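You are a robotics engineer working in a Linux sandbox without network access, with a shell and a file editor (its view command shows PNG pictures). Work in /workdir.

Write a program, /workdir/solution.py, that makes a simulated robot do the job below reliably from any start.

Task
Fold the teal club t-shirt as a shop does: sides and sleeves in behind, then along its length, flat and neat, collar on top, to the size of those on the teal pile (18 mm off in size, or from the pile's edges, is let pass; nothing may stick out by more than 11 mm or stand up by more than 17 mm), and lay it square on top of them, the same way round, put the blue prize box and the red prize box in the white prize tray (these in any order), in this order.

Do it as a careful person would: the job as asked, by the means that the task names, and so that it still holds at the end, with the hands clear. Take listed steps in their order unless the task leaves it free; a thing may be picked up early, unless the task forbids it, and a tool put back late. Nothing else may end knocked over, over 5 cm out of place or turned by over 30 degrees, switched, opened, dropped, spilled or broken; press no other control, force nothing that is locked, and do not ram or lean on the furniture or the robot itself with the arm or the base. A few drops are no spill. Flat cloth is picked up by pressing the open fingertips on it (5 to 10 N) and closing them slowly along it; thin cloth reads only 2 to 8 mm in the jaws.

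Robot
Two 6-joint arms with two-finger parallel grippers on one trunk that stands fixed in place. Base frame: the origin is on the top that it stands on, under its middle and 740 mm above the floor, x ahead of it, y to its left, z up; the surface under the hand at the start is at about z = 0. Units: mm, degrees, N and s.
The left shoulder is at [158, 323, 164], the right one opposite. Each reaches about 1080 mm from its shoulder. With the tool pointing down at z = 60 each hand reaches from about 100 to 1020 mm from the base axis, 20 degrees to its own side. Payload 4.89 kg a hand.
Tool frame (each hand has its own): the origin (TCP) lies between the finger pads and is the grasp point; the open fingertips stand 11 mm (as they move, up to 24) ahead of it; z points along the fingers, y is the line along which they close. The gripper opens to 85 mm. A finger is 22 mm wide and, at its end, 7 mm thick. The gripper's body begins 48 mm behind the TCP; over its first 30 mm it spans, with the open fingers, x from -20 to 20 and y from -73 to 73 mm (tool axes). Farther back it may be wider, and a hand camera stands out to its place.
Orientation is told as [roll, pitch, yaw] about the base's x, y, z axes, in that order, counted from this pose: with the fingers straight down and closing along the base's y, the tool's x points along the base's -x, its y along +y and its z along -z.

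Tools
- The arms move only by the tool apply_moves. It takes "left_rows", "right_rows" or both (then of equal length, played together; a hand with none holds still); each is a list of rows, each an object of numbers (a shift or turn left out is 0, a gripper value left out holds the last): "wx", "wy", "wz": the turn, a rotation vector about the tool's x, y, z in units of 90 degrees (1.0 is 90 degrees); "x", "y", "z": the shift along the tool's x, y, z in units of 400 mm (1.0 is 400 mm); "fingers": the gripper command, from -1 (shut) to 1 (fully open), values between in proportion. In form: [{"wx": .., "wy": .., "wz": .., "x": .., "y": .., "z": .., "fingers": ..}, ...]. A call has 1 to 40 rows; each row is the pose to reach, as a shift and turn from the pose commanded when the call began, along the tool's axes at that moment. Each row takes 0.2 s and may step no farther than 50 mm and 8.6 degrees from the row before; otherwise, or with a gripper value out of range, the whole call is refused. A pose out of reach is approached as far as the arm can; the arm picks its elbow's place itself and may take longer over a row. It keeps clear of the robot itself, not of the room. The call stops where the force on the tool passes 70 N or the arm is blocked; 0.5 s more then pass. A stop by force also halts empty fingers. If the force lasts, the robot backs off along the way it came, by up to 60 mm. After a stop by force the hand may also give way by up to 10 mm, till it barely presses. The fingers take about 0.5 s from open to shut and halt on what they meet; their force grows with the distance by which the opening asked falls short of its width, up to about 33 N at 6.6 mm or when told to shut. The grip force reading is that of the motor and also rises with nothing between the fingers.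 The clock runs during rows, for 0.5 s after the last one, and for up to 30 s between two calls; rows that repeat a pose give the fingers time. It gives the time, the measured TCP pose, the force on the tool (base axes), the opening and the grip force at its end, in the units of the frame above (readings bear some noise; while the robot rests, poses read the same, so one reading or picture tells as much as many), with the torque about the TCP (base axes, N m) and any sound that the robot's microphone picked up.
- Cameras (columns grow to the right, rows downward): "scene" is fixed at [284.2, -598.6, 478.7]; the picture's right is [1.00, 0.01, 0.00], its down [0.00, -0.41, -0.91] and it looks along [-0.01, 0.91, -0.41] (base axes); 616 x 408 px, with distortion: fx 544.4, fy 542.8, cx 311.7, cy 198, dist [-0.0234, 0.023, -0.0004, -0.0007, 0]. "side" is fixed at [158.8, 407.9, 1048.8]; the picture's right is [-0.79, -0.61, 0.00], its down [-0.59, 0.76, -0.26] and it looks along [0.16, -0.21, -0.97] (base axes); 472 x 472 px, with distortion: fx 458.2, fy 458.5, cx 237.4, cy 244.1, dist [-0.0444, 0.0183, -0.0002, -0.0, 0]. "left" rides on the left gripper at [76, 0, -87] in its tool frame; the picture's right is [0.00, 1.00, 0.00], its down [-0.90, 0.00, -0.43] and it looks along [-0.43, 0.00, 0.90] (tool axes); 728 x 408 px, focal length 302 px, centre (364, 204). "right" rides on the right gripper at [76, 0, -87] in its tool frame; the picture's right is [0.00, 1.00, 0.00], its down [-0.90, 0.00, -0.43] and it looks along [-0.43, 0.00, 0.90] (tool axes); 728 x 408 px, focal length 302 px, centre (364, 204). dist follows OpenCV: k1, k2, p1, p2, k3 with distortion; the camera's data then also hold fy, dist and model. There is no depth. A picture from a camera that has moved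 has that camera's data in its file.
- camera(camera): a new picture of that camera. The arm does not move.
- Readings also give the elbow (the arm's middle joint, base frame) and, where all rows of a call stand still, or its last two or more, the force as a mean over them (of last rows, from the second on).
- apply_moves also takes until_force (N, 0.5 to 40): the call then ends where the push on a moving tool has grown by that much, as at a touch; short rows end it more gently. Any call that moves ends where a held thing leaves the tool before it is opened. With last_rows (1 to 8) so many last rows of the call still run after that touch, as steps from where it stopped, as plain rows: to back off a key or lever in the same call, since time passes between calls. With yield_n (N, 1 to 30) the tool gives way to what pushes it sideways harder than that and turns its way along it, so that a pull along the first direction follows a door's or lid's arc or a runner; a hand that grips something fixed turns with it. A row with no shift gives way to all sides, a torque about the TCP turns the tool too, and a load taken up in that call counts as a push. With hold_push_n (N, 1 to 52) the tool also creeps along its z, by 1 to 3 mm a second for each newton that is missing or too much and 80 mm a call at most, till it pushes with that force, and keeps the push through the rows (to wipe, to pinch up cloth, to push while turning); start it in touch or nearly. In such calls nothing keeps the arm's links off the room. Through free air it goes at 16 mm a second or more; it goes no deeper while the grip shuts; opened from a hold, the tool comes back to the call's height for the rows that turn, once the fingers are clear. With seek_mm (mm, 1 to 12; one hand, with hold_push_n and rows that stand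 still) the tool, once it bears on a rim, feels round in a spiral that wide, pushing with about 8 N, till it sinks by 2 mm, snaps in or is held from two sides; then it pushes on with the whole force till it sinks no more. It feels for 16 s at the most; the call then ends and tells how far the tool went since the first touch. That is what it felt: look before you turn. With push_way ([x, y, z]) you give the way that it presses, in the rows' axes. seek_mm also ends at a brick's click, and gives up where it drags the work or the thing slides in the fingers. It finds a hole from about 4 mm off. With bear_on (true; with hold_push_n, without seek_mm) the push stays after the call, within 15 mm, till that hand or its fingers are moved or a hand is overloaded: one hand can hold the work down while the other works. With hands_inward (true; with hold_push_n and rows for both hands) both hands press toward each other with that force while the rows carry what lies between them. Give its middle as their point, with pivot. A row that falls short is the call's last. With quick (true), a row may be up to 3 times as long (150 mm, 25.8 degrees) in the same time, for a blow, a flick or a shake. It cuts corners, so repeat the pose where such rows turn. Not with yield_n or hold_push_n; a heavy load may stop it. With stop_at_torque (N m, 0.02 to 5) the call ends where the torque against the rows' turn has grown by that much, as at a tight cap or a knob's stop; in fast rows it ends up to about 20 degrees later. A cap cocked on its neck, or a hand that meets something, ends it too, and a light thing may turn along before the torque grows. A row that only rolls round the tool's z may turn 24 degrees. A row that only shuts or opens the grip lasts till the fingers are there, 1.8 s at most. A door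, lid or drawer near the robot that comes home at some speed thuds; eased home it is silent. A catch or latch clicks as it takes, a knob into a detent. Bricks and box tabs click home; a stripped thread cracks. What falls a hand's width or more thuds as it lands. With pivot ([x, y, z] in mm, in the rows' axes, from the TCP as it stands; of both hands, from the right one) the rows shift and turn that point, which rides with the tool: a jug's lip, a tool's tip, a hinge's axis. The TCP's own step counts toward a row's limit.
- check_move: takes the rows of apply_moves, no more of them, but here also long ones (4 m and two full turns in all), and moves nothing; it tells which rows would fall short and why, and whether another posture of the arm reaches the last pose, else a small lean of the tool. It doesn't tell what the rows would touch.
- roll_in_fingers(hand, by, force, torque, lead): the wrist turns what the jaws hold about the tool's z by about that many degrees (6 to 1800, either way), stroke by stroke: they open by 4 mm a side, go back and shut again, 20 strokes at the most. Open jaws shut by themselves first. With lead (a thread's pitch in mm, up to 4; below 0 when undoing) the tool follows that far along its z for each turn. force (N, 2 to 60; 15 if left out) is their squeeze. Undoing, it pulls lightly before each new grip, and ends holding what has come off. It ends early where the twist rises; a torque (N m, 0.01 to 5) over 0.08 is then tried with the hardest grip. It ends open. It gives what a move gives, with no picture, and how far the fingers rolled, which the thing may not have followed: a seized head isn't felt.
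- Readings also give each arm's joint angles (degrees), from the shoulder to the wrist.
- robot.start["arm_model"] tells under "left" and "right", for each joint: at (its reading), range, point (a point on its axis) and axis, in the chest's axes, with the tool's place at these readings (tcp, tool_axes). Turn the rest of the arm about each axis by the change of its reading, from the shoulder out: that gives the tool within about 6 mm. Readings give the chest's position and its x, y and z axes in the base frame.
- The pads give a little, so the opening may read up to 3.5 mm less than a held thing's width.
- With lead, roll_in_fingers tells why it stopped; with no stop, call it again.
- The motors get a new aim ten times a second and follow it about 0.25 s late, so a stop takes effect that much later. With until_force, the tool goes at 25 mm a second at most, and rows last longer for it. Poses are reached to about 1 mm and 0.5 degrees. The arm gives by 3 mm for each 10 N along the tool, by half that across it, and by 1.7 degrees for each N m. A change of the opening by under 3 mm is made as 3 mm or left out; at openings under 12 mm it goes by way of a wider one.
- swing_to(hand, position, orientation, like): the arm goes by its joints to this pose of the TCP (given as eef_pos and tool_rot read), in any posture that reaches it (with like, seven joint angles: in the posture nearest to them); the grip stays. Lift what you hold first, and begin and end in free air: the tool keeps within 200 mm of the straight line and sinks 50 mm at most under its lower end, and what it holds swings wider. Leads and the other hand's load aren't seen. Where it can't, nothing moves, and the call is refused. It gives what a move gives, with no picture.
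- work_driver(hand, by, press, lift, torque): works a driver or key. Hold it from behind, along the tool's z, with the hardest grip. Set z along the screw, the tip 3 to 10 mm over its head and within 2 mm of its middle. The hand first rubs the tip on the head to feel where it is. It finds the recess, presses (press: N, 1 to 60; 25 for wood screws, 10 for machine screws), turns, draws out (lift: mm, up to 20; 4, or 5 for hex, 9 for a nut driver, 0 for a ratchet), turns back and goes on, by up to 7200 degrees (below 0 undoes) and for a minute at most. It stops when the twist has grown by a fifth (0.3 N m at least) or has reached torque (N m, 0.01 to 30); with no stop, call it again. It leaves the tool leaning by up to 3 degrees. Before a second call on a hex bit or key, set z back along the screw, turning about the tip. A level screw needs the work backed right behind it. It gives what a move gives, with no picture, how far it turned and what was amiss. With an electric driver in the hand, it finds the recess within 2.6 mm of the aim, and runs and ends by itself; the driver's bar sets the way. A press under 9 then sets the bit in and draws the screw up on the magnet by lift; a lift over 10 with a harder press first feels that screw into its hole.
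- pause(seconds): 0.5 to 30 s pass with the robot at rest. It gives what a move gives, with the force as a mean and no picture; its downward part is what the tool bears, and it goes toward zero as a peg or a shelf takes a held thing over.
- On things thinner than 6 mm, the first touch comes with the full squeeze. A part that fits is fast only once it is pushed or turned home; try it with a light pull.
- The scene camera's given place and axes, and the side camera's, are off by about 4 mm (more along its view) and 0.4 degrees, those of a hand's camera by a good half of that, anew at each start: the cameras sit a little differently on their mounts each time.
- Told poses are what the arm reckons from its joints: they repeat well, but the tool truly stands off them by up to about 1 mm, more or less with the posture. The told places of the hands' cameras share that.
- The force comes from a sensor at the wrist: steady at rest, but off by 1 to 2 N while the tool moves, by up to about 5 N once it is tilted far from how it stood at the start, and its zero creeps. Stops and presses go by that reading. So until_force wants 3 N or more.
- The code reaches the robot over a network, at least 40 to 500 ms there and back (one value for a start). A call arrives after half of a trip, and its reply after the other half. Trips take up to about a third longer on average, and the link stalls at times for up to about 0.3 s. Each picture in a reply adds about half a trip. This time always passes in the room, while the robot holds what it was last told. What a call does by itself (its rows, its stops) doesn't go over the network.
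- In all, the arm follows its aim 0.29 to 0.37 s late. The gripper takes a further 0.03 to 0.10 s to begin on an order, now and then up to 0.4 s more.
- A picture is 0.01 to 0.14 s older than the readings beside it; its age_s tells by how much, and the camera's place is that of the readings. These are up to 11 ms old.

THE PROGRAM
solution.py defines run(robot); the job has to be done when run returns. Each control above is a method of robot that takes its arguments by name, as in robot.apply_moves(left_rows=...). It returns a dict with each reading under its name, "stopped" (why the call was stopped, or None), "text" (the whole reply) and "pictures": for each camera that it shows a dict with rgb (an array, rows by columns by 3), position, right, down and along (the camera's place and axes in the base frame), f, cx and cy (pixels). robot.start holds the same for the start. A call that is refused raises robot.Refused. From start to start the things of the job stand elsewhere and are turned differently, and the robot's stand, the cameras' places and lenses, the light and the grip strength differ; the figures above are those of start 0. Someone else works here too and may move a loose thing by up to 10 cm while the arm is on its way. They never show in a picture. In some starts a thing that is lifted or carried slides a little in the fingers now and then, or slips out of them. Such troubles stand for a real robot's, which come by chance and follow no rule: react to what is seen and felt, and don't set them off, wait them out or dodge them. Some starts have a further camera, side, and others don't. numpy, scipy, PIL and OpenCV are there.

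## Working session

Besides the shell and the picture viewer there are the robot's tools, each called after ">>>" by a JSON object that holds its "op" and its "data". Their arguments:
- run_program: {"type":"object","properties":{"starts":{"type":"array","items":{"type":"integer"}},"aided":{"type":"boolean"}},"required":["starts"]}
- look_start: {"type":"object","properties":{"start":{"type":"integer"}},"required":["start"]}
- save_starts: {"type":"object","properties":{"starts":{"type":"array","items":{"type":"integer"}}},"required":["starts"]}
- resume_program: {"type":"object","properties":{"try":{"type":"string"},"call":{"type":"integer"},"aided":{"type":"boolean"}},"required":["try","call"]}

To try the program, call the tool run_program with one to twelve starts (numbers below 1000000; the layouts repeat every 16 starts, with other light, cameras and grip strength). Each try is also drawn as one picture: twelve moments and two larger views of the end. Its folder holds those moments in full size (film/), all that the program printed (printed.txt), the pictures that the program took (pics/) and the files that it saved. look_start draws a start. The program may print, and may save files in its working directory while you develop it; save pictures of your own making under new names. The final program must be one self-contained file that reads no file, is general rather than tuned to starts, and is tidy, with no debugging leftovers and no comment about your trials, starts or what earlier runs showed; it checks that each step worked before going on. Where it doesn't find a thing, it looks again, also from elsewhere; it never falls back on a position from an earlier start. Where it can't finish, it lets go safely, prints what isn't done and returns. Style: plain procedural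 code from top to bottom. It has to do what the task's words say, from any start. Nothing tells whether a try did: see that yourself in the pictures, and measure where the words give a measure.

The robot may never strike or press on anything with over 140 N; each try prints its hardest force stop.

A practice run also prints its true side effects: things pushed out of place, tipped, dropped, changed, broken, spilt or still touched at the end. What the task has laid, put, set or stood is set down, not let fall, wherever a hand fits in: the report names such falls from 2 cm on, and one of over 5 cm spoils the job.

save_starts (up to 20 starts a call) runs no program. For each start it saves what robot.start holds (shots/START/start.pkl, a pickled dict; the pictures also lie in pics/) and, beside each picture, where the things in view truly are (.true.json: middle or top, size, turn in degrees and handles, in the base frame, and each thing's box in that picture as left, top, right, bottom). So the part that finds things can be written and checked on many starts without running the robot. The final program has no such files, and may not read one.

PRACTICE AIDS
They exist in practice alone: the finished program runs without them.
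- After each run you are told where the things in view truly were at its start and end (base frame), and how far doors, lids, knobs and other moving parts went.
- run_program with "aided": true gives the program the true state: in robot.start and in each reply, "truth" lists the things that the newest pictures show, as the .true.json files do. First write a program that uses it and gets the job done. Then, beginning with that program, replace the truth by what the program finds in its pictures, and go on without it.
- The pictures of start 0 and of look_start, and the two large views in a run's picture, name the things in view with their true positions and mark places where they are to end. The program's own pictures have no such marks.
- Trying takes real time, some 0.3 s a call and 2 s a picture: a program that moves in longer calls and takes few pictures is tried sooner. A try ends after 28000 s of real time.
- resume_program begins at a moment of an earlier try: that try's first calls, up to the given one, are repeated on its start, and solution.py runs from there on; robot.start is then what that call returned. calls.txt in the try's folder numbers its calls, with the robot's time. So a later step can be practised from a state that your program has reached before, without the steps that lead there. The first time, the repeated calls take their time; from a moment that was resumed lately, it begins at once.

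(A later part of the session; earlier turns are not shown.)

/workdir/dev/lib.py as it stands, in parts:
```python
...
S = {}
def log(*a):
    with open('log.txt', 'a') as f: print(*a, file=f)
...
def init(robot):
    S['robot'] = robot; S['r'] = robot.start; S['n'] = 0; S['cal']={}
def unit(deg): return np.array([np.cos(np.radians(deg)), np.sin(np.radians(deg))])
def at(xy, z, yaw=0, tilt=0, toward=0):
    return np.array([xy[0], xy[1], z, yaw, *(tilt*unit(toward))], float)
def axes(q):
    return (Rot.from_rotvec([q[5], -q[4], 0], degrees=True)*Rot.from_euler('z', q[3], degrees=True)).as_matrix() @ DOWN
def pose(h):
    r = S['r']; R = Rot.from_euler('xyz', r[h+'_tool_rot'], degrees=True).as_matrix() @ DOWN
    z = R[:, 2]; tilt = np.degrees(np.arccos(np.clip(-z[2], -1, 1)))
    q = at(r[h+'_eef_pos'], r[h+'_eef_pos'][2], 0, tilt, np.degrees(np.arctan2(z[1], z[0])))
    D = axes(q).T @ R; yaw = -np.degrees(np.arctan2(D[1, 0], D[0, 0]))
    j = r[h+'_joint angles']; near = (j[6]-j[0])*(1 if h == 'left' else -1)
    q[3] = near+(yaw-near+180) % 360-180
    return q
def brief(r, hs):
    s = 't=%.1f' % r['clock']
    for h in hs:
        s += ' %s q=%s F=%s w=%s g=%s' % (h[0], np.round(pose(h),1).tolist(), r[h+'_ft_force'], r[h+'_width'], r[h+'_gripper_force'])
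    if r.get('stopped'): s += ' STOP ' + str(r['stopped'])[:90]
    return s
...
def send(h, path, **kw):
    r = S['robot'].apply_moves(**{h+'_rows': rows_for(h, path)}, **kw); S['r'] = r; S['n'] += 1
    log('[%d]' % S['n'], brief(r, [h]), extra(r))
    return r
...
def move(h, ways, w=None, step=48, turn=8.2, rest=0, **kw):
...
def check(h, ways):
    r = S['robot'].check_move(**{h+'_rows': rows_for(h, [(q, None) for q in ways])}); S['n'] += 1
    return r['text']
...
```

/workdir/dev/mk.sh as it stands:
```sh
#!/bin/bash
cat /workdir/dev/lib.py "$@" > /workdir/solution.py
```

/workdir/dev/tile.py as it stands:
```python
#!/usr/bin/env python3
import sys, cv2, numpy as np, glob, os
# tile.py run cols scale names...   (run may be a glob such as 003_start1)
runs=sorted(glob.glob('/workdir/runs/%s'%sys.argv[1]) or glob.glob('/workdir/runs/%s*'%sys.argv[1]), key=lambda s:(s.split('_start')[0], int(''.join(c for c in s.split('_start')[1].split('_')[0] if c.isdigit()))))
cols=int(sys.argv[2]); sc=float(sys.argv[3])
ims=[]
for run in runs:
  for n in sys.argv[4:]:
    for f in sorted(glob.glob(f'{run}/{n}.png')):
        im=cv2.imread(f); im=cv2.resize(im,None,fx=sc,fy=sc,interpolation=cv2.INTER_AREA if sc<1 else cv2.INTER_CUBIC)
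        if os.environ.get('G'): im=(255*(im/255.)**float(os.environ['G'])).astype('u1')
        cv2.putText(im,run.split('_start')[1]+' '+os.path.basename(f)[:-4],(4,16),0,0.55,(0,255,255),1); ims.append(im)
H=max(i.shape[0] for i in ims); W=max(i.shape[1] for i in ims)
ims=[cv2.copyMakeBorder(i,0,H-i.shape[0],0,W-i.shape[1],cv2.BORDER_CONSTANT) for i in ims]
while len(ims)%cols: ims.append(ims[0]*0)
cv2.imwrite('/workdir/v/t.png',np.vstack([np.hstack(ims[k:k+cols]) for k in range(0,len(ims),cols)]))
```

View /workdir/v/t.png

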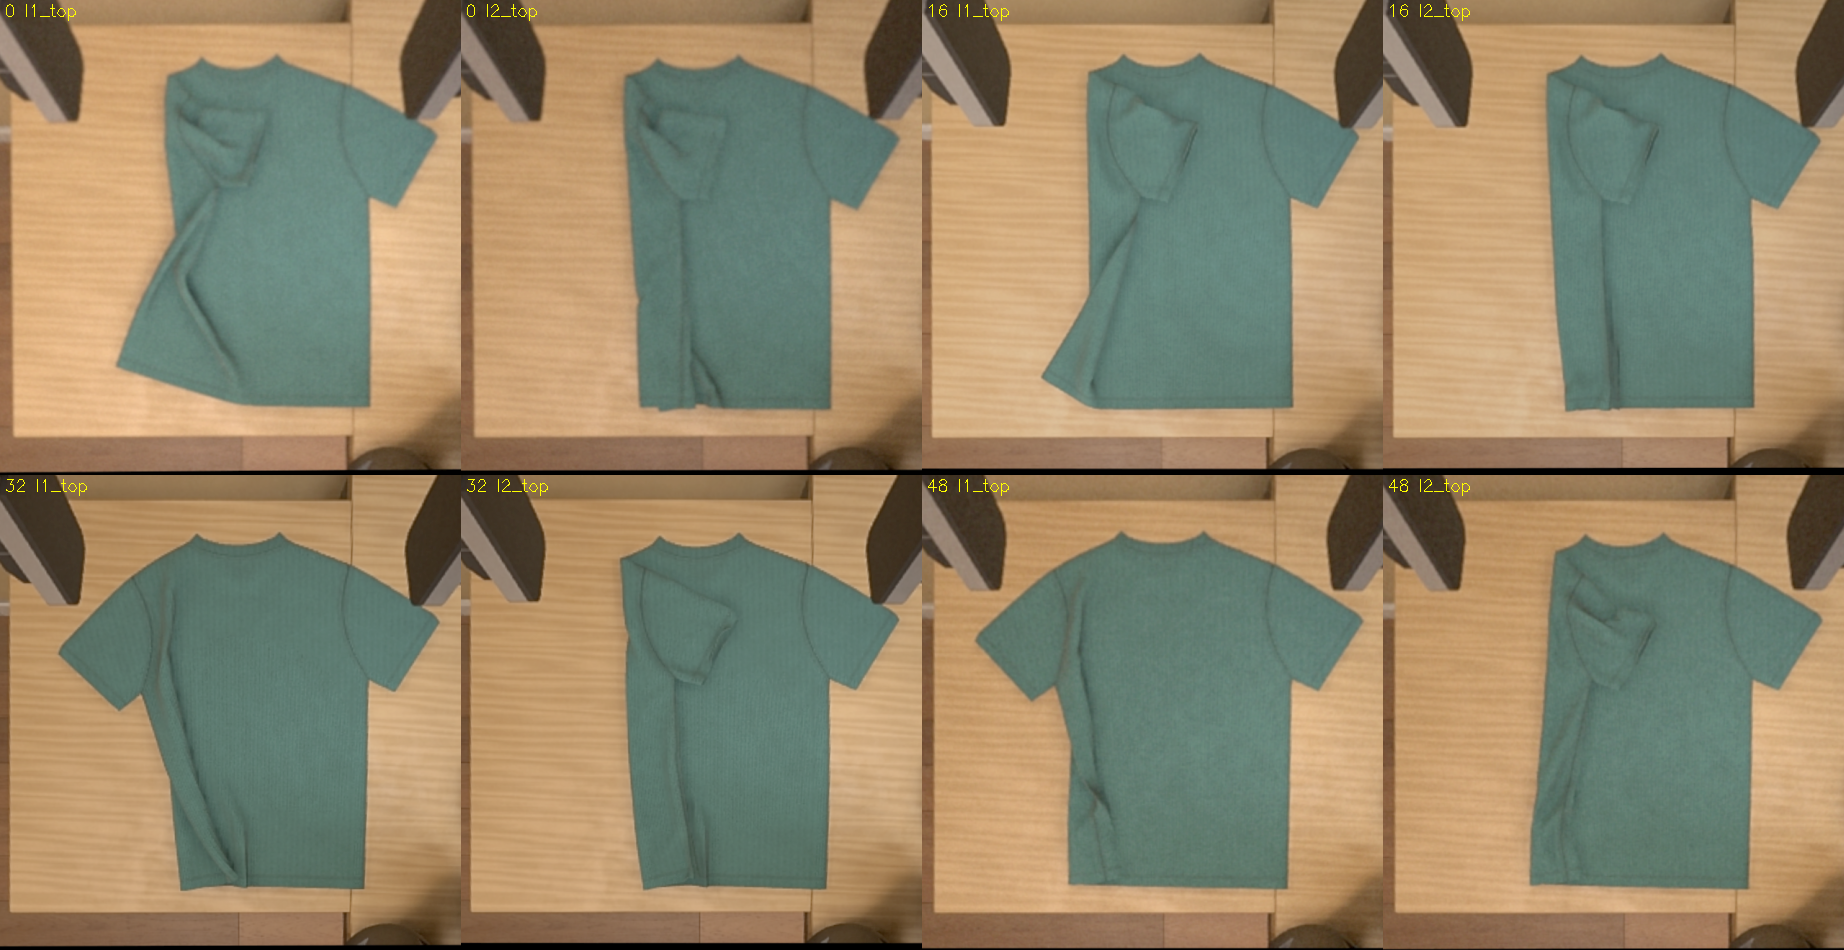

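```bash
cd /workdir/dev; G=0.6 ./tile.py '007_start[13]*' 2 1.2 'l2' 'hold*'; sed -i "s/    s = 't=%.1f' % r\['clock'\]/    s = 't=%.1f real=%.0f' % (r['clock'], time.time()-S['t0'])/; s/S\['cal'\]={}/S['cal']={}; S['t0']=time.time()/" lib.py; ls -l --time-style=full-iso ../runs/007_start16/*.pkl | awk '{print $7,$9}'; uptime
cat > e6.py <<'EOF'
def run(robot):
    init(robot); h='right'
    def close(ws,**kw):
        q=pose(h); send(h,[(q,x) for x in ws],**kw)
    move(h,at([500,-150],100),22)
    close([22,17,12,0,0,0]); close([22]*2); close([0]); close([22]); close([16,10,4,0])
    for ws,f in (([22]*4+[17,12,0,0,0],7),([22]*3+[0],7),([30]*3+[24,18,12,6,0,0],7),([22]*3+[0],4)):
        move(h,at([500,-150],29),ws[0]); close(ws,hold_push_n=f); log(S['r']['text'].split('right_eef')[1][:230].replace('\n',';'))
        move(h,at([500,-150],50))
    for w in (85,60,40,30,20,0):
        move(h,at([500,-150],34),w); move(h,at([500,-150],0),w,until_force=4); move(h,at([500,-150],40))
EOF
./mk.sh vis.py act.py e6.py
```

```text
15:07:02.635228833 ../runs/007_start16/A.pkl
15:06:55.115225324 ../runs/007_start16/B.pkl
15:23:14.998772501 ../runs/007_start16/hold14.pkl
15:18:05.239703734 ../runs/007_start16/l1.pkl
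15:23:48.577727728 ../runs/007_start16/l2.pkl
 15:28:09 up 53 min,  0 users,  load average: 0.00, 0.00, 0.00
```

View /workdir/v/t.png

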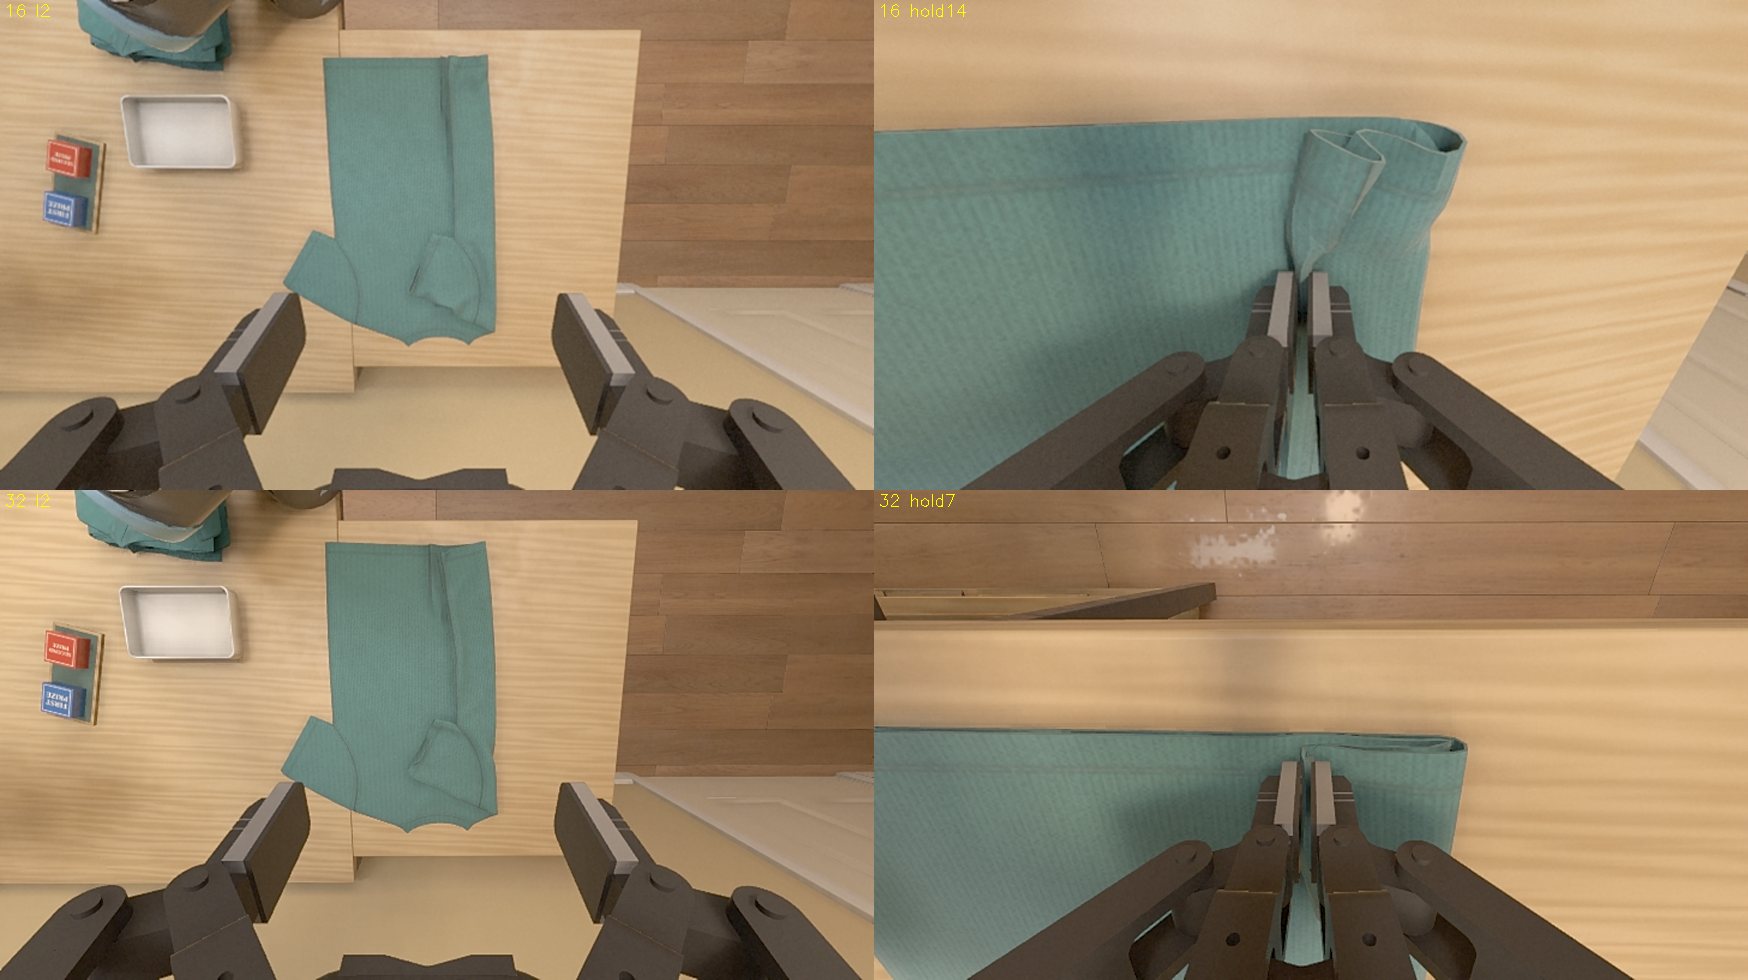

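>>> {"op": "run_program", "data": {"starts": [16]}}

```text
start 16: the program ran to its end; ended at 68 s after 36 calls; force stops 0; side effects: none; picture: runs/008_start16/film.png
truly, at the start (base frame, mm): teal club t-shirt middle [449.0, 625.0, 2.0], its own corners (two of the hem, then the upper outer ends) [[189.0, 443.0, 2.0], [189.0, 807.0, 3.0], [576.0, 900.0, 3.0], [576.0, 350.0, 3.0]], the middle of its top edge [673.0, 625.0, 2.0], 100% lying open; blue prize box middle [432.0, 4.0, 20.0], turned -105.0 degrees; prize tray top [310.0, 220.0, 4.0], turned -90.0 degrees; red prize box middle [351.0, 26.0, 20.0], turned -105.0 degrees; prize board middle [391.0, 15.0, 4.0], turned -105.0 degrees; white prize tray middle [310.0, 220.0, 18.0], turned -90.0 degrees
truly, at the end (base frame, mm): teal club t-shirt middle [449.0, 625.0, 2.0], its own corners (two of the hem, then the upper outer ends) [[189.0, 443.0, 2.0], [189.0, 807.0, 3.0], [576.0, 900.0, 3.0], [576.0, 350.0, 3.0]], the middle of its top edge [673.0, 625.0, 2.0], 100% lying open; blue prize box middle [432.0, 4.0, 20.0], turned -105.0 degrees; prize tray top [310.0, 220.0, 4.0], turned -90.0 degrees; red prize box middle [351.0, 26.0, 20.0], turned -105.0 degrees; prize board middle [391.0, 15.0, 4.0], turned -105.0 degrees; white prize tray middle [310.0, 220.0, 18.0], turned -90.0 degrees
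```

```bash
cut -c1-170 /workdir/runs/008*/log.txt
```

```text
[1] t=1.9 real=1 r q=[499.9, -150.0, 100.6, 0.0, 0.0, 0.2] F=[-0.7, 0.6, 0.1] w=21.5 g=0.1 
[2] t=4.9 real=4 r q=[499.9, -149.9, 100.4, 0.0, 0.0, 0.0] F=[-1.0, 0.7, 0.0] w=0.0 g=35.1 
[3] t=6.2 real=4 r q=[499.9, -149.9, 100.4, 0.0, 0.0, 0.0] F=[-0.9, 0.8, 0.0] w=22.0 g=0.1 
[4] t=7.4 real=6 r q=[499.9, -149.9, 100.4, 0.0, 0.0, 0.0] F=[-1.1, 0.8, 0.1] w=0.0 g=35.5 
[5] t=8.5 real=7 r q=[499.9, -149.9, 100.4, 0.0, 0.0, 0.0] F=[-1.0, 0.9, 0.0] w=22.0 g=0.1 
[6] t=10.3 real=8 r q=[499.9, -149.9, 100.4, 0.0, 0.0, 0.0] F=[-1.0, 0.9, 0.2] w=0.0 g=35.7 
[7] t=11.4 real=9 r q=[499.6, -149.8, 28.9, 0.0, 0.0, 0.0] F=[-0.5, 0.0, 0.3] w=22.0 g=0.1 
[8] t=14.4 real=12 r q=[500.0, -149.5, 23.9, 0.0, 0.0, 0.0] F=[-2.3, -0.5, 7.4] w=0.0 g=35.4 
_pos: [500.0, -149.5, 23.9];right_tool_rot: [0.0, 0.0, 0.0];right_ft_force: [-2.3, -0.5, 7.4];right_mean force: [-2.25, -0.57, 6.11];right_torque: [0.0, -0.07, 0.01];righ
[9] t=15.3 real=13 r q=[499.7, -150.6, 47.5, 0.0, 0.1, 0.0] F=[-0.7, 0.2, -0.5] w=0.0 g=35.3 
[10] t=16.9 real=14 r q=[500.4, -150.4, 29.4, 0.0, 0.1, 0.0] F=[-0.2, -0.4, 0.0] w=22.0 g=0.1 
[11] t=18.7 real=16 r q=[500.2, -150.4, 24.0, 0.0, 0.0, 0.0] F=[-1.2, -0.7, 6.1] w=0.0 g=35.5 
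_pos: [500.2, -150.4, 24.0];right_tool_rot: [0.0, 0.0, 0.0];right_ft_force: [-1.2, -0.7, 6.1];right_mean force: [-0.74, -0.63, 3.84];right_torque: [-0.01, 0.0, 0.0];right
[12] t=19.6 real=17 r q=[499.4, -149.7, 48.3, 0.0, 0.1, 0.0] F=[-0.2, -0.2, 0.1] w=0.0 g=35.3 
[13] t=21.3 real=19 r q=[500.2, -150.1, 29.0, 0.0, -0.1, 0.0] F=[-0.6, 0.2, 0.1] w=29.9 g=0.1 
[14] t=38.6 real=33 r q=[500.5, -149.5, 23.8, 0.0, 0.1, 0.1] F=[1.3, 1.3, 5.6] w=0.0 g=22.8 
_pos: [500.5, -149.5, 23.8];right_tool_rot: [0.1, -0.1, 0.0];right_ft_force: [1.3, 1.3, 5.6];right_mean force: [-0.99, 0.26, 6.79];right_torque: [0.0, -0.02, 0.01];right_
[15] t=39.6 real=35 r q=[499.8, -151.0, 47.4, 0.0, -0.3, -0.2] F=[-0.3, -0.2, -0.6] w=0.0 g=23.2 
[16] t=41.2 real=36 r q=[499.9, -149.7, 29.5, 0.0, 0.1, 0.1] F=[-0.3, -0.4, 0.7] w=22.0 g=0.1 
[17] t=43.0 real=38 r q=[499.7, -149.6, 25.8, 0.0, 0.1, 0.1] F=[-0.2, -1.0, 0.0] w=0.0 g=34.9 
_pos: [499.7, -149.6, 25.8];right_tool_rot: [0.1, -0.1, 0.0];right_ft_force: [-0.2, -1.0, 0.0];right_mean force: [-0.12, -0.84, 0.28];right_torque: [0.15, -0.03, -0.01];r
[18] t=43.9 real=38 r q=[500.0, -150.4, 49.4, 0.0, 0.2, 0.1] F=[-0.2, -0.4, -0.3] w=0.0 g=35.2 
[19] t=45.5 real=40 r q=[499.6, -149.5, 34.1, 0.0, -0.3, -0.2] F=[-0.3, -0.4, 0.2] w=85.3 g=0.0 
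[20] t=47.5 real=42 r q=[500.0, -150.2, 10.9, 0.0, -0.1, 0.0] F=[0.0, -0.8, 1.2] w=85.3 g=0.7 STOP stopped in row 1 (right hand): the force on the tool changed by as much
[21] t=48.4 real=43 r q=[500.0, -150.0, 39.5, 0.0, -0.1, 0.0] F=[-0.7, 0.7, 0.0] w=85.3 g=0.0 
[22] t=49.4 real=44 r q=[500.3, -150.0, 34.6, 0.0, -0.1, 0.0] F=[-0.3, 0.1, -0.1] w=60.3 g=0.1 
[23] t=51.0 real=46 r q=[500.0, -149.9, 18.9, 0.0, -0.1, 0.0] F=[-0.2, -0.3, 1.6] w=60.3 g=0.0 STOP stopped in row 1 (right hand): the force on the tool changed by as muc
[24] t=52.0 real=48 r q=[499.9, -149.7, 39.6, 0.0, 0.3, 0.2] F=[-1.2, -0.2, -1.0] w=60.3 g=0.0 
[25] t=53.6 real=50 r q=[500.1, -149.9, 33.9, 0.0, -0.2, 0.0] F=[-1.2, 0.4, 0.3] w=40.3 g=0.0 
[26] t=55.1 real=51 r q=[500.1, -149.9, 22.6, 0.0, -0.1, 0.0] F=[-0.6, -0.1, 1.8] w=40.3 g=0.1 STOP stopped in row 1 (right hand): the force on the tool changed by as muc
[27] t=56.1 real=53 r q=[500.2, -150.9, 39.5, 0.0, -0.2, 0.0] F=[0.0, 0.2, -0.4] w=40.3 g=0.0 
[28] t=57.7 real=55 r q=[499.5, -149.3, 34.6, -0.0, 0.4, -0.1] F=[0.1, 0.2, 0.2] w=30.4 g=0.1 
[29] t=59.1 real=56 r q=[499.8, -150.1, 23.4, 0.0, 0.4, 0.0] F=[-0.2, -0.4, 1.2] w=30.4 g=0.0 STOP stopped in row 1 (right hand): the force on the tool changed by as much
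[30] t=60.1 real=58 r q=[500.5, -149.6, 40.0, 0.0, 0.0, -0.3] F=[-0.3, 0.0, -0.7] w=30.4 g=0.0 
[31] t=61.7 real=60 r q=[500.1, -149.7, 34.0, -0.0, -0.3, 0.2] F=[-0.6, 0.2, 0.5] w=20.3 g=0.0 
[32] t=63.2 real=62 r q=[499.8, -149.8, 24.1, -0.0, -0.3, 0.1] F=[-0.3, -0.3, 2.0] w=20.3 g=0.1 STOP stopped in row 1 (right hand): the force on the tool changed by as mu
[33] t=64.1 real=64 r q=[500.2, -150.3, 39.7, -0.0, 0.4, -0.1] F=[-0.7, -0.1, 0.1] w=20.3 g=0.0 
[34] t=65.8 real=66 r q=[499.9, -149.4, 34.8, -0.0, -0.3, 0.1] F=[-0.6, 0.3, 0.1] w=0.0 g=31.3 
[35] t=67.2 real=68 r q=[500.1, -150.1, 24.0, -0.0, -0.3, 0.1] F=[-0.3, 0.2, 1.4] w=0.0 g=31.2 STOP stopped in row 1 (right hand): the force on the tool changed by as muc
[36] t=68.1 real=69 r q=[499.7, -150.0, 39.8, -0.0, 0.4, -0.1] F=[-0.5, 0.7, -0.4] w=0.0 g=31.3 
```

```bash
cd /workdir/dev; cat >> lib.py <<'EOF'
def as_pose(p, R, near):
    z = R[:, 2]; q = at(p, p[2], 0, np.degrees(np.arccos(np.clip(-z[2], -1, 1))), np.degrees(np.arctan2(z[1], z[0])))
    D = axes(q).T @ R; q[3] = near+(-np.degrees(np.arctan2(D[1, 0], D[0, 0]))-near+180) % 360-180
    return q
def pitched(q, deg, toward):
    a = deg*unit(toward)
    return as_pose(q[:3], Rot.from_rotvec([a[1], -a[0], 0], degrees=True).as_matrix()@axes(q), q[3])
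EOF
cat > e7.py <<'EOF'
def run(robot):
    init(robot); h='left'
    move('right',at([450,-300],330))
    move(h,at([420,560],200))
    def c(name,w): log(name, check(h,w)[:260].replace('left hand would fall short: ',''))
    for xy in ([203,455],[155,495],[160,490],[185,495]):
        for t in (25,35,45):
            c(f'hem {xy} {t}',[at([330,520],120,0,t,180),at(xy,70,0,t,180),at(xy,24,0,t,180),at(np.add(xy,[0,60]),75,0,t,180),at(np.add(xy,[0,128]),28,0,t,180)])
    for xy in ([198,625],[150,665]):
        for yaw in (90,-90):
          for t in (0,10,20): c(f'mid {xy} {yaw} {t}',[at([330,660],120,yaw,t,-90),at(xy,70,yaw,t,-90),at(xy,24,yaw,t,-90)])
    move(h,at([440,640],330,90))
    for t in (0,10,20,30):
      for y in (201,225):
        w=[at([440,640],330,90,t,-90),at([470,400],340,0,t,180),at([330,y],330,-90,t,90)]
        for x,z,p in ((240,300,0),(206,290,0),(150,240,15),(84,180,30),(20,120,45),(-38,62,60),(-80,70,60)):
            w.append(pitched(at([x,y],z,-90,t,90),p,0))
        c(f'carry {t} {y}',w)
EOF
./mk.sh vis.py act.py e7.py
```

```text
(no output)
```

>>> {"op": "run_program", "data": {"starts": [7], "aided": true}}

```text
start 7: the program ran to its end; ended at 14 s after 35 calls; force stops 0; side effects: none; picture: runs/009_start7/film.png
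truly, at the start (base frame, mm): teal club t-shirt middle [403.0, 659.0, 2.0], its own corners (two of the hem, then the upper outer ends) [[139.0, 483.0, 2.0], [148.0, 847.0, 3.0], [537.0, 930.0, 3.0], [523.0, 381.0, 3.0]], the middle of its top edge [627.0, 653.0, 2.0], 100% lying open; blue prize box middle [344.0, 56.0, 20.0], turned -62.0 degrees; prize tray top [260.0, 220.0, 4.0], turned -90.0 degrees; red prize box middle [270.0, 16.0, 20.0], turned -62.0 degrees; prize board middle [307.0, 36.0, 4.0], turned -62.0 degrees; white prize tray middle [260.0, 220.0, 18.0], turned -90.0 degrees
truly, at the end (base frame, mm): teal club t-shirt middle [403.0, 659.0, 2.0], its own corners (two of the hem, then the upper outer ends) [[139.0, 483.0, 2.0], [148.0, 847.0, 3.0], [537.0, 930.0, 3.0], [523.0, 381.0, 3.0]], the middle of its top edge [627.0, 653.0, 2.0], 100% lying open; blue prize box middle [344.0, 56.0, 20.0], turned -62.0 degrees; prize tray top [260.0, 220.0, 4.0], turned -90.0 degrees; red prize box middle [270.0, 16.0, 20.0], turned -62.0 degrees
```

```bash
cut -c1-210 /workdir/runs/009*/log.txt
```

```text
[1] t=2.4 real=2 r q=[449.6, -300.0, 329.7, 0.0, 0.0, 0.2] F=[-0.5, 0.6, -1.0] w=85.2 g=0.0 
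[2] t=3.9 real=3 l q=[419.9, 560.4, 199.6, 0.0, 0.0, 0.1] F=[0.5, 0.1, 0.1] w=85.2 g=0.1 
hem [203, 455] 25 every row is in reach
hem [203, 455] 35 every row is in reach
hem [203, 455] 45 every row is in reach
hem [155, 495] 25 row 2, 3, 4 (row 2: the arm would meet the robot's body; short by 22.0 mm and 0.0 degrees; another posture of the arm reaches the last pose)
hem [155, 495] 35 row 2, 3, 4 (row 2: the arm would meet the robot's body; short by 20.0 mm and 0.0 degrees; another posture of the arm reaches the last pose)
hem [155, 495] 45 row 2, 3, 4 (row 2: the arm would meet the robot's body; short by 19.0 mm and 0.0 degrees; another posture of the arm reaches the last pose)
hem [160, 490] 25 row 2, 3, 4 (row 2: the arm would meet the robot's body; short by 20.0 mm and 0.0 degrees; another posture of the arm reaches the last pose)
hem [160, 490] 35 row 2, 3, 4 (row 2: the arm would meet the robot's body; short by 17.0 mm and 0.0 degrees; another posture of the arm reaches the last pose)
hem [160, 490] 45 row 2, 3, 4 (row 2: the arm would meet the robot's body; short by 15.0 mm and 0.0 degrees; another posture of the arm reaches the last pose)
hem [185, 495] 25 row 3 (row 3: the arm would meet the robot's body; short by 6.0 mm and 0.0 degrees; another posture of the arm reaches the last pose)
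hem [185, 495] 35 every row is in reach
hem [185, 495] 45 every row is in reach
mid [198, 625] 90 0 row 3 (row 3: the arm would meet the robot's body; short by 7.0 mm and 0.0 degrees; no clear posture reaches the last pose from here; it does with the tool turned by [-11.0, -11.0, 0.0] degr
mid [198, 625] 90 10 every row is in reach
mid [198, 625] 90 20 every row is in reach
mid [198, 625] -90 0 row 2, 3 (row 2: joint 6 at its end (1 is at the shoulder); short by 13.0 mm and 0.0 degrees; another posture of the arm reaches the last pose)
mid [198, 625] -90 10 row 2, 3 (row 2: joint 6 at its end (1 is at the shoulder); short by 16.0 mm and 0.0 degrees; another posture of the arm reaches the last pose)
mid [198, 625] -90 20 row 2, 3 (row 2: joint 6 at its end (1 is at the shoulder); short by 21.0 mm and 0.0 degrees; another posture of the arm reaches the last pose)
mid [150, 665] 90 0 every row is in reach
mid [150, 665] 90 10 every row is in reach
mid [150, 665] 90 20 every row is in reach
mid [150, 665] -90 0 row 2, 3 (row 2: joint 6 at its end (1 is at the shoulder); short by 65.0 mm and 0.0 degrees; another posture of the arm reaches the last pose)
mid [150, 665] -90 10 row 2, 3 (row 2: joint 6 at its end (1 is at the shoulder); short by 68.0 mm and 0.0 degrees; another posture of the arm reaches the last pose)
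mid [150, 665] -90 20 row 2, 3 (row 2: joint 6 at its end (1 is at the shoulder); short by 72.0 mm and 0.0 degrees; another posture of the arm reaches the last pose)
[27] t=12.3 real=15 l q=[439.8, 639.8, 330.6, 90.1, -0.0, 0.2] F=[0.6, -0.3, -0.2] w=85.2 g=0.1 
carry 0 201 row 3, 4, 5, 6, 7, 8, 9 (row 3: joint 6 at its end (1 is at the shoulder); short by 88.0 mm and 97.0 degrees; another posture of the arm reaches the last pose)
carry 0 225 row 3, 4, 5, 6, 7, 8, 9 (row 3: joint 6 at its end (1 is at the shoulder); short by 79.0 mm and 94.0 degrees; another posture of the arm reaches the last pose)
carry 10 201 row 3, 4, 5, 6 (row 3: joint 6 at its end (1 is at the shoulder); short by 89.0 mm and 98.0 degrees; another posture of the arm reaches the last pose)
carry 10 225 row 3, 4, 5, 6 (row 3: joint 6 at its end (1 is at the shoulder); short by 80.0 mm and 96.0 degrees; another posture of the arm reaches the last pose)
carry 20 201 row 3, 4, 5, 6 (row 3: joint 6 at its end (1 is at the shoulder); short by 90.0 mm and 99.0 degrees; another posture of the arm reaches the last pose)
carry 20 225 row 3, 4, 5, 6 (row 3: joint 6 at its end (1 is at the shoulder); short by 81.0 mm and 97.0 degrees; another posture of the arm reaches the last pose)
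carry 30 201 row 3, 4, 5, 6 (row 3: joint 6 at its end (1 is at the shoulder); short by 91.0 mm and 99.0 degrees; another posture of the arm reaches the last pose)
carry 30 225 row 3, 4, 5, 6 (row 3: joint 6 at its end (1 is at the shoulder); short by 81.0 mm and 97.0 degrees; another posture of the arm reaches the last pose)
```

```bash
cd /workdir; ls; ls dev; cat dev/lib.py
```

```text
dev
pics
runs
shots
solution.py
start0
v
act.py
e1.py
e2.py
e3.py
e4.py
e5.py
e6.py
e7.py
kin.py
lib.py
m1.py
m2.py
mk.sh
tile.py
vis.py
import numpy as np, cv2, pickle, time, os, re
from scipy.spatial.transform import Rotation as Rot
from scipy.spatial import cKDTree
from scipy.optimize import least_squares
DOWN = np.diag([-1.0, 1.0, -1.0])
S = {}
def log(*a):
    with open('log.txt', 'a') as f: print(*a, file=f)
def extra(r):
    return ' | '.join(l for l in r['text'].split('\n') if not l.startswith(('clock','left_','right_','chest','left joints','right joints','stopped')))
def startno(): return int(re.search(r'start(\d+)', os.getcwd()).group(1))
def init(robot):
    S['robot'] = robot; S['r'] = robot.start; S['n'] = 0; S['cal']={}; S['t0']=time.time()
def unit(deg): return np.array([np.cos(np.radians(deg)), np.sin(np.radians(deg))])
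def at(xy, z, yaw=0, tilt=0, toward=0):
    return np.array([xy[0], xy[1], z, yaw, *(tilt*unit(toward))], float)
def axes(q):
    return (Rot.from_rotvec([q[5], -q[4], 0], degrees=True)*Rot.from_euler('z', q[3], degrees=True)).as_matrix() @ DOWN
def pose(h):
    r = S['r']; R = Rot.from_euler('xyz', r[h+'_tool_rot'], degrees=True).as_matrix() @ DOWN
    z = R[:, 2]; tilt = np.degrees(np.arccos(np.clip(-z[2], -1, 1)))
    q = at(r[h+'_eef_pos'], r[h+'_eef_pos'][2], 0, tilt, np.degrees(np.arctan2(z[1], z[0])))
    D = axes(q).T @ R; yaw = -np.degrees(np.arctan2(D[1, 0], D[0, 0]))
    j = r[h+'_joint angles']; near = (j[6]-j[0])*(1 if h == 'left' else -1)
    q[3] = near+(yaw-near+180) % 360-180
    return q
def brief(r, hs):
    s = 't=%.1f real=%.0f' % (r['clock'], time.time()-S['t0'])
    for h in hs:
        s += ' %s q=%s F=%s w=%s g=%s' % (h[0], np.round(pose(h),1).tolist(), r[h+'_ft_force'], r[h+'_width'], r[h+'_gripper_force'])
    if r.get('stopped'): s += ' STOP ' + str(r['stopped'])[:90]
    return s
def rows_for(h, path):
    q0 = pose(h); A = axes(q0); rows = []
    for q, w in path:
        d = A.T @ (q[:3]-q0[:3])/400; v = Rot.from_matrix(A.T @ axes(q)).as_rotvec(degrees=True)/90
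        row = dict(zip(('x', 'y', 'z', 'wx', 'wy', 'wz'), map(float, (*d, *v))))
        if w is not None: row['fingers'] = float(np.clip(w/42.5-1, -1, 1))
        rows.append(row)
    return rows
def send(h, path, **kw):
    r = S['robot'].apply_moves(**{h+'_rows': rows_for(h, path)}, **kw); S['r'] = r; S['n'] += 1
    log('[%d]' % S['n'], brief(r, [h]), extra(r))
    return r
def turn_between(a, b): return np.degrees(Rot.from_matrix(axes(a).T @ axes(b)).magnitude())
def move(h, ways, w=None, step=48, turn=8.2, rest=0, **kw):
    if isinstance(ways, np.ndarray): ways = [ways]
    path = []; a = pose(h)
    for b in ways:
        n = int(max(1, np.ceil(np.linalg.norm(b[:3]-a[:3])/step), np.ceil(np.linalg.norm(b[3:]-a[3:])/turn)))
        path += [a+(b-a)*i/n for i in range(1, n+1)]; a = b
    path += [a]*rest
    while path:
        a = pose(h); m = 0
        while m < min(40, len(path)) and turn_between(a, path[m]) < 170: m += 1
        r = send(h, [(q, w) for q in path[:m]], **kw)
        if r['stopped'] or np.linalg.norm(pose(h)-path[m-1]) > 8: return False
        path = path[m:]
    return True
def check(h, ways):
    r = S['robot'].check_move(**{h+'_rows': rows_for(h, [(q, None) for q in ways])}); S['n'] += 1
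    return r['text']
def snap(cam, name):
    r = S['robot'].camera(camera=cam); S['n'] += 1
    pic = r['pictures'][cam]
    pickle.dump(dict(pic=pic, truth=r.get('truth')), open(name+'.pkl', 'wb'))
    cv2.imwrite(name+'.png', pic['rgb'][:, :, ::-1]); S['truth'] = r.get('truth')
    return pic
def truth(name='teal club t-shirt', r=None):
    for o in (r['truth'] if r else S['truth']) or []:
        if o['name'] == name: return o
def project(pic, P):
    d = np.asarray(P, float)-pic['position']
    z = d@pic['along']; x = d@pic['right']/z; y = d@pic['down']/z
    if 'dist' in pic:
        k1, k2, p1, p2, k3 = pic['dist']; r2 = x*x+y*y; g = 1+k1*r2+k2*r2**2+k3*r2**3
        x, y = x*g+2*p1*x*y+p2*(r2+2*x*x), y*g+p1*(r2+2*y*y)+2*p2*x*y
    u = pic['f']*x+pic['cx']; v = pic.get('fy', pic['f'])*y+pic['cy']
    return np.where(z > 1, u, -1e4), np.where(z > 1, v, -1e4)
def topview(pic, x0, x1, y0, y1, z=0, res=1.0):
    xs = np.arange(x1, x0, -res); ys = np.arange(y1, y0, -res)
    X, Y = np.meshgrid(xs, ys, indexing='ij')
    u, v = project(pic, np.dstack([X, Y, np.full_like(X, z)]))
    return cv2.remap(pic['rgb'], u.astype('f4'), v.astype('f4'), cv2.INTER_LINEAR)
def as_pose(p, R, near):
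    z = R[:, 2]; q = at(p, p[2], 0, np.degrees(np.arccos(np.clip(-z[2], -1, 1))), np.degrees(np.arctan2(z[1], z[0])))
    D = axes(q).T @ R; q[3] = near+(-np.degrees(np.arctan2(D[1, 0], D[0, 0]))-near+180) % 360-180
    return q
def pitched(q, deg, toward):
    a = deg*unit(toward)
    return as_pose(q[:3], Rot.from_rotvec([a[1], -a[0], 0], degrees=True).as_matrix()@axes(q), q[3])
```

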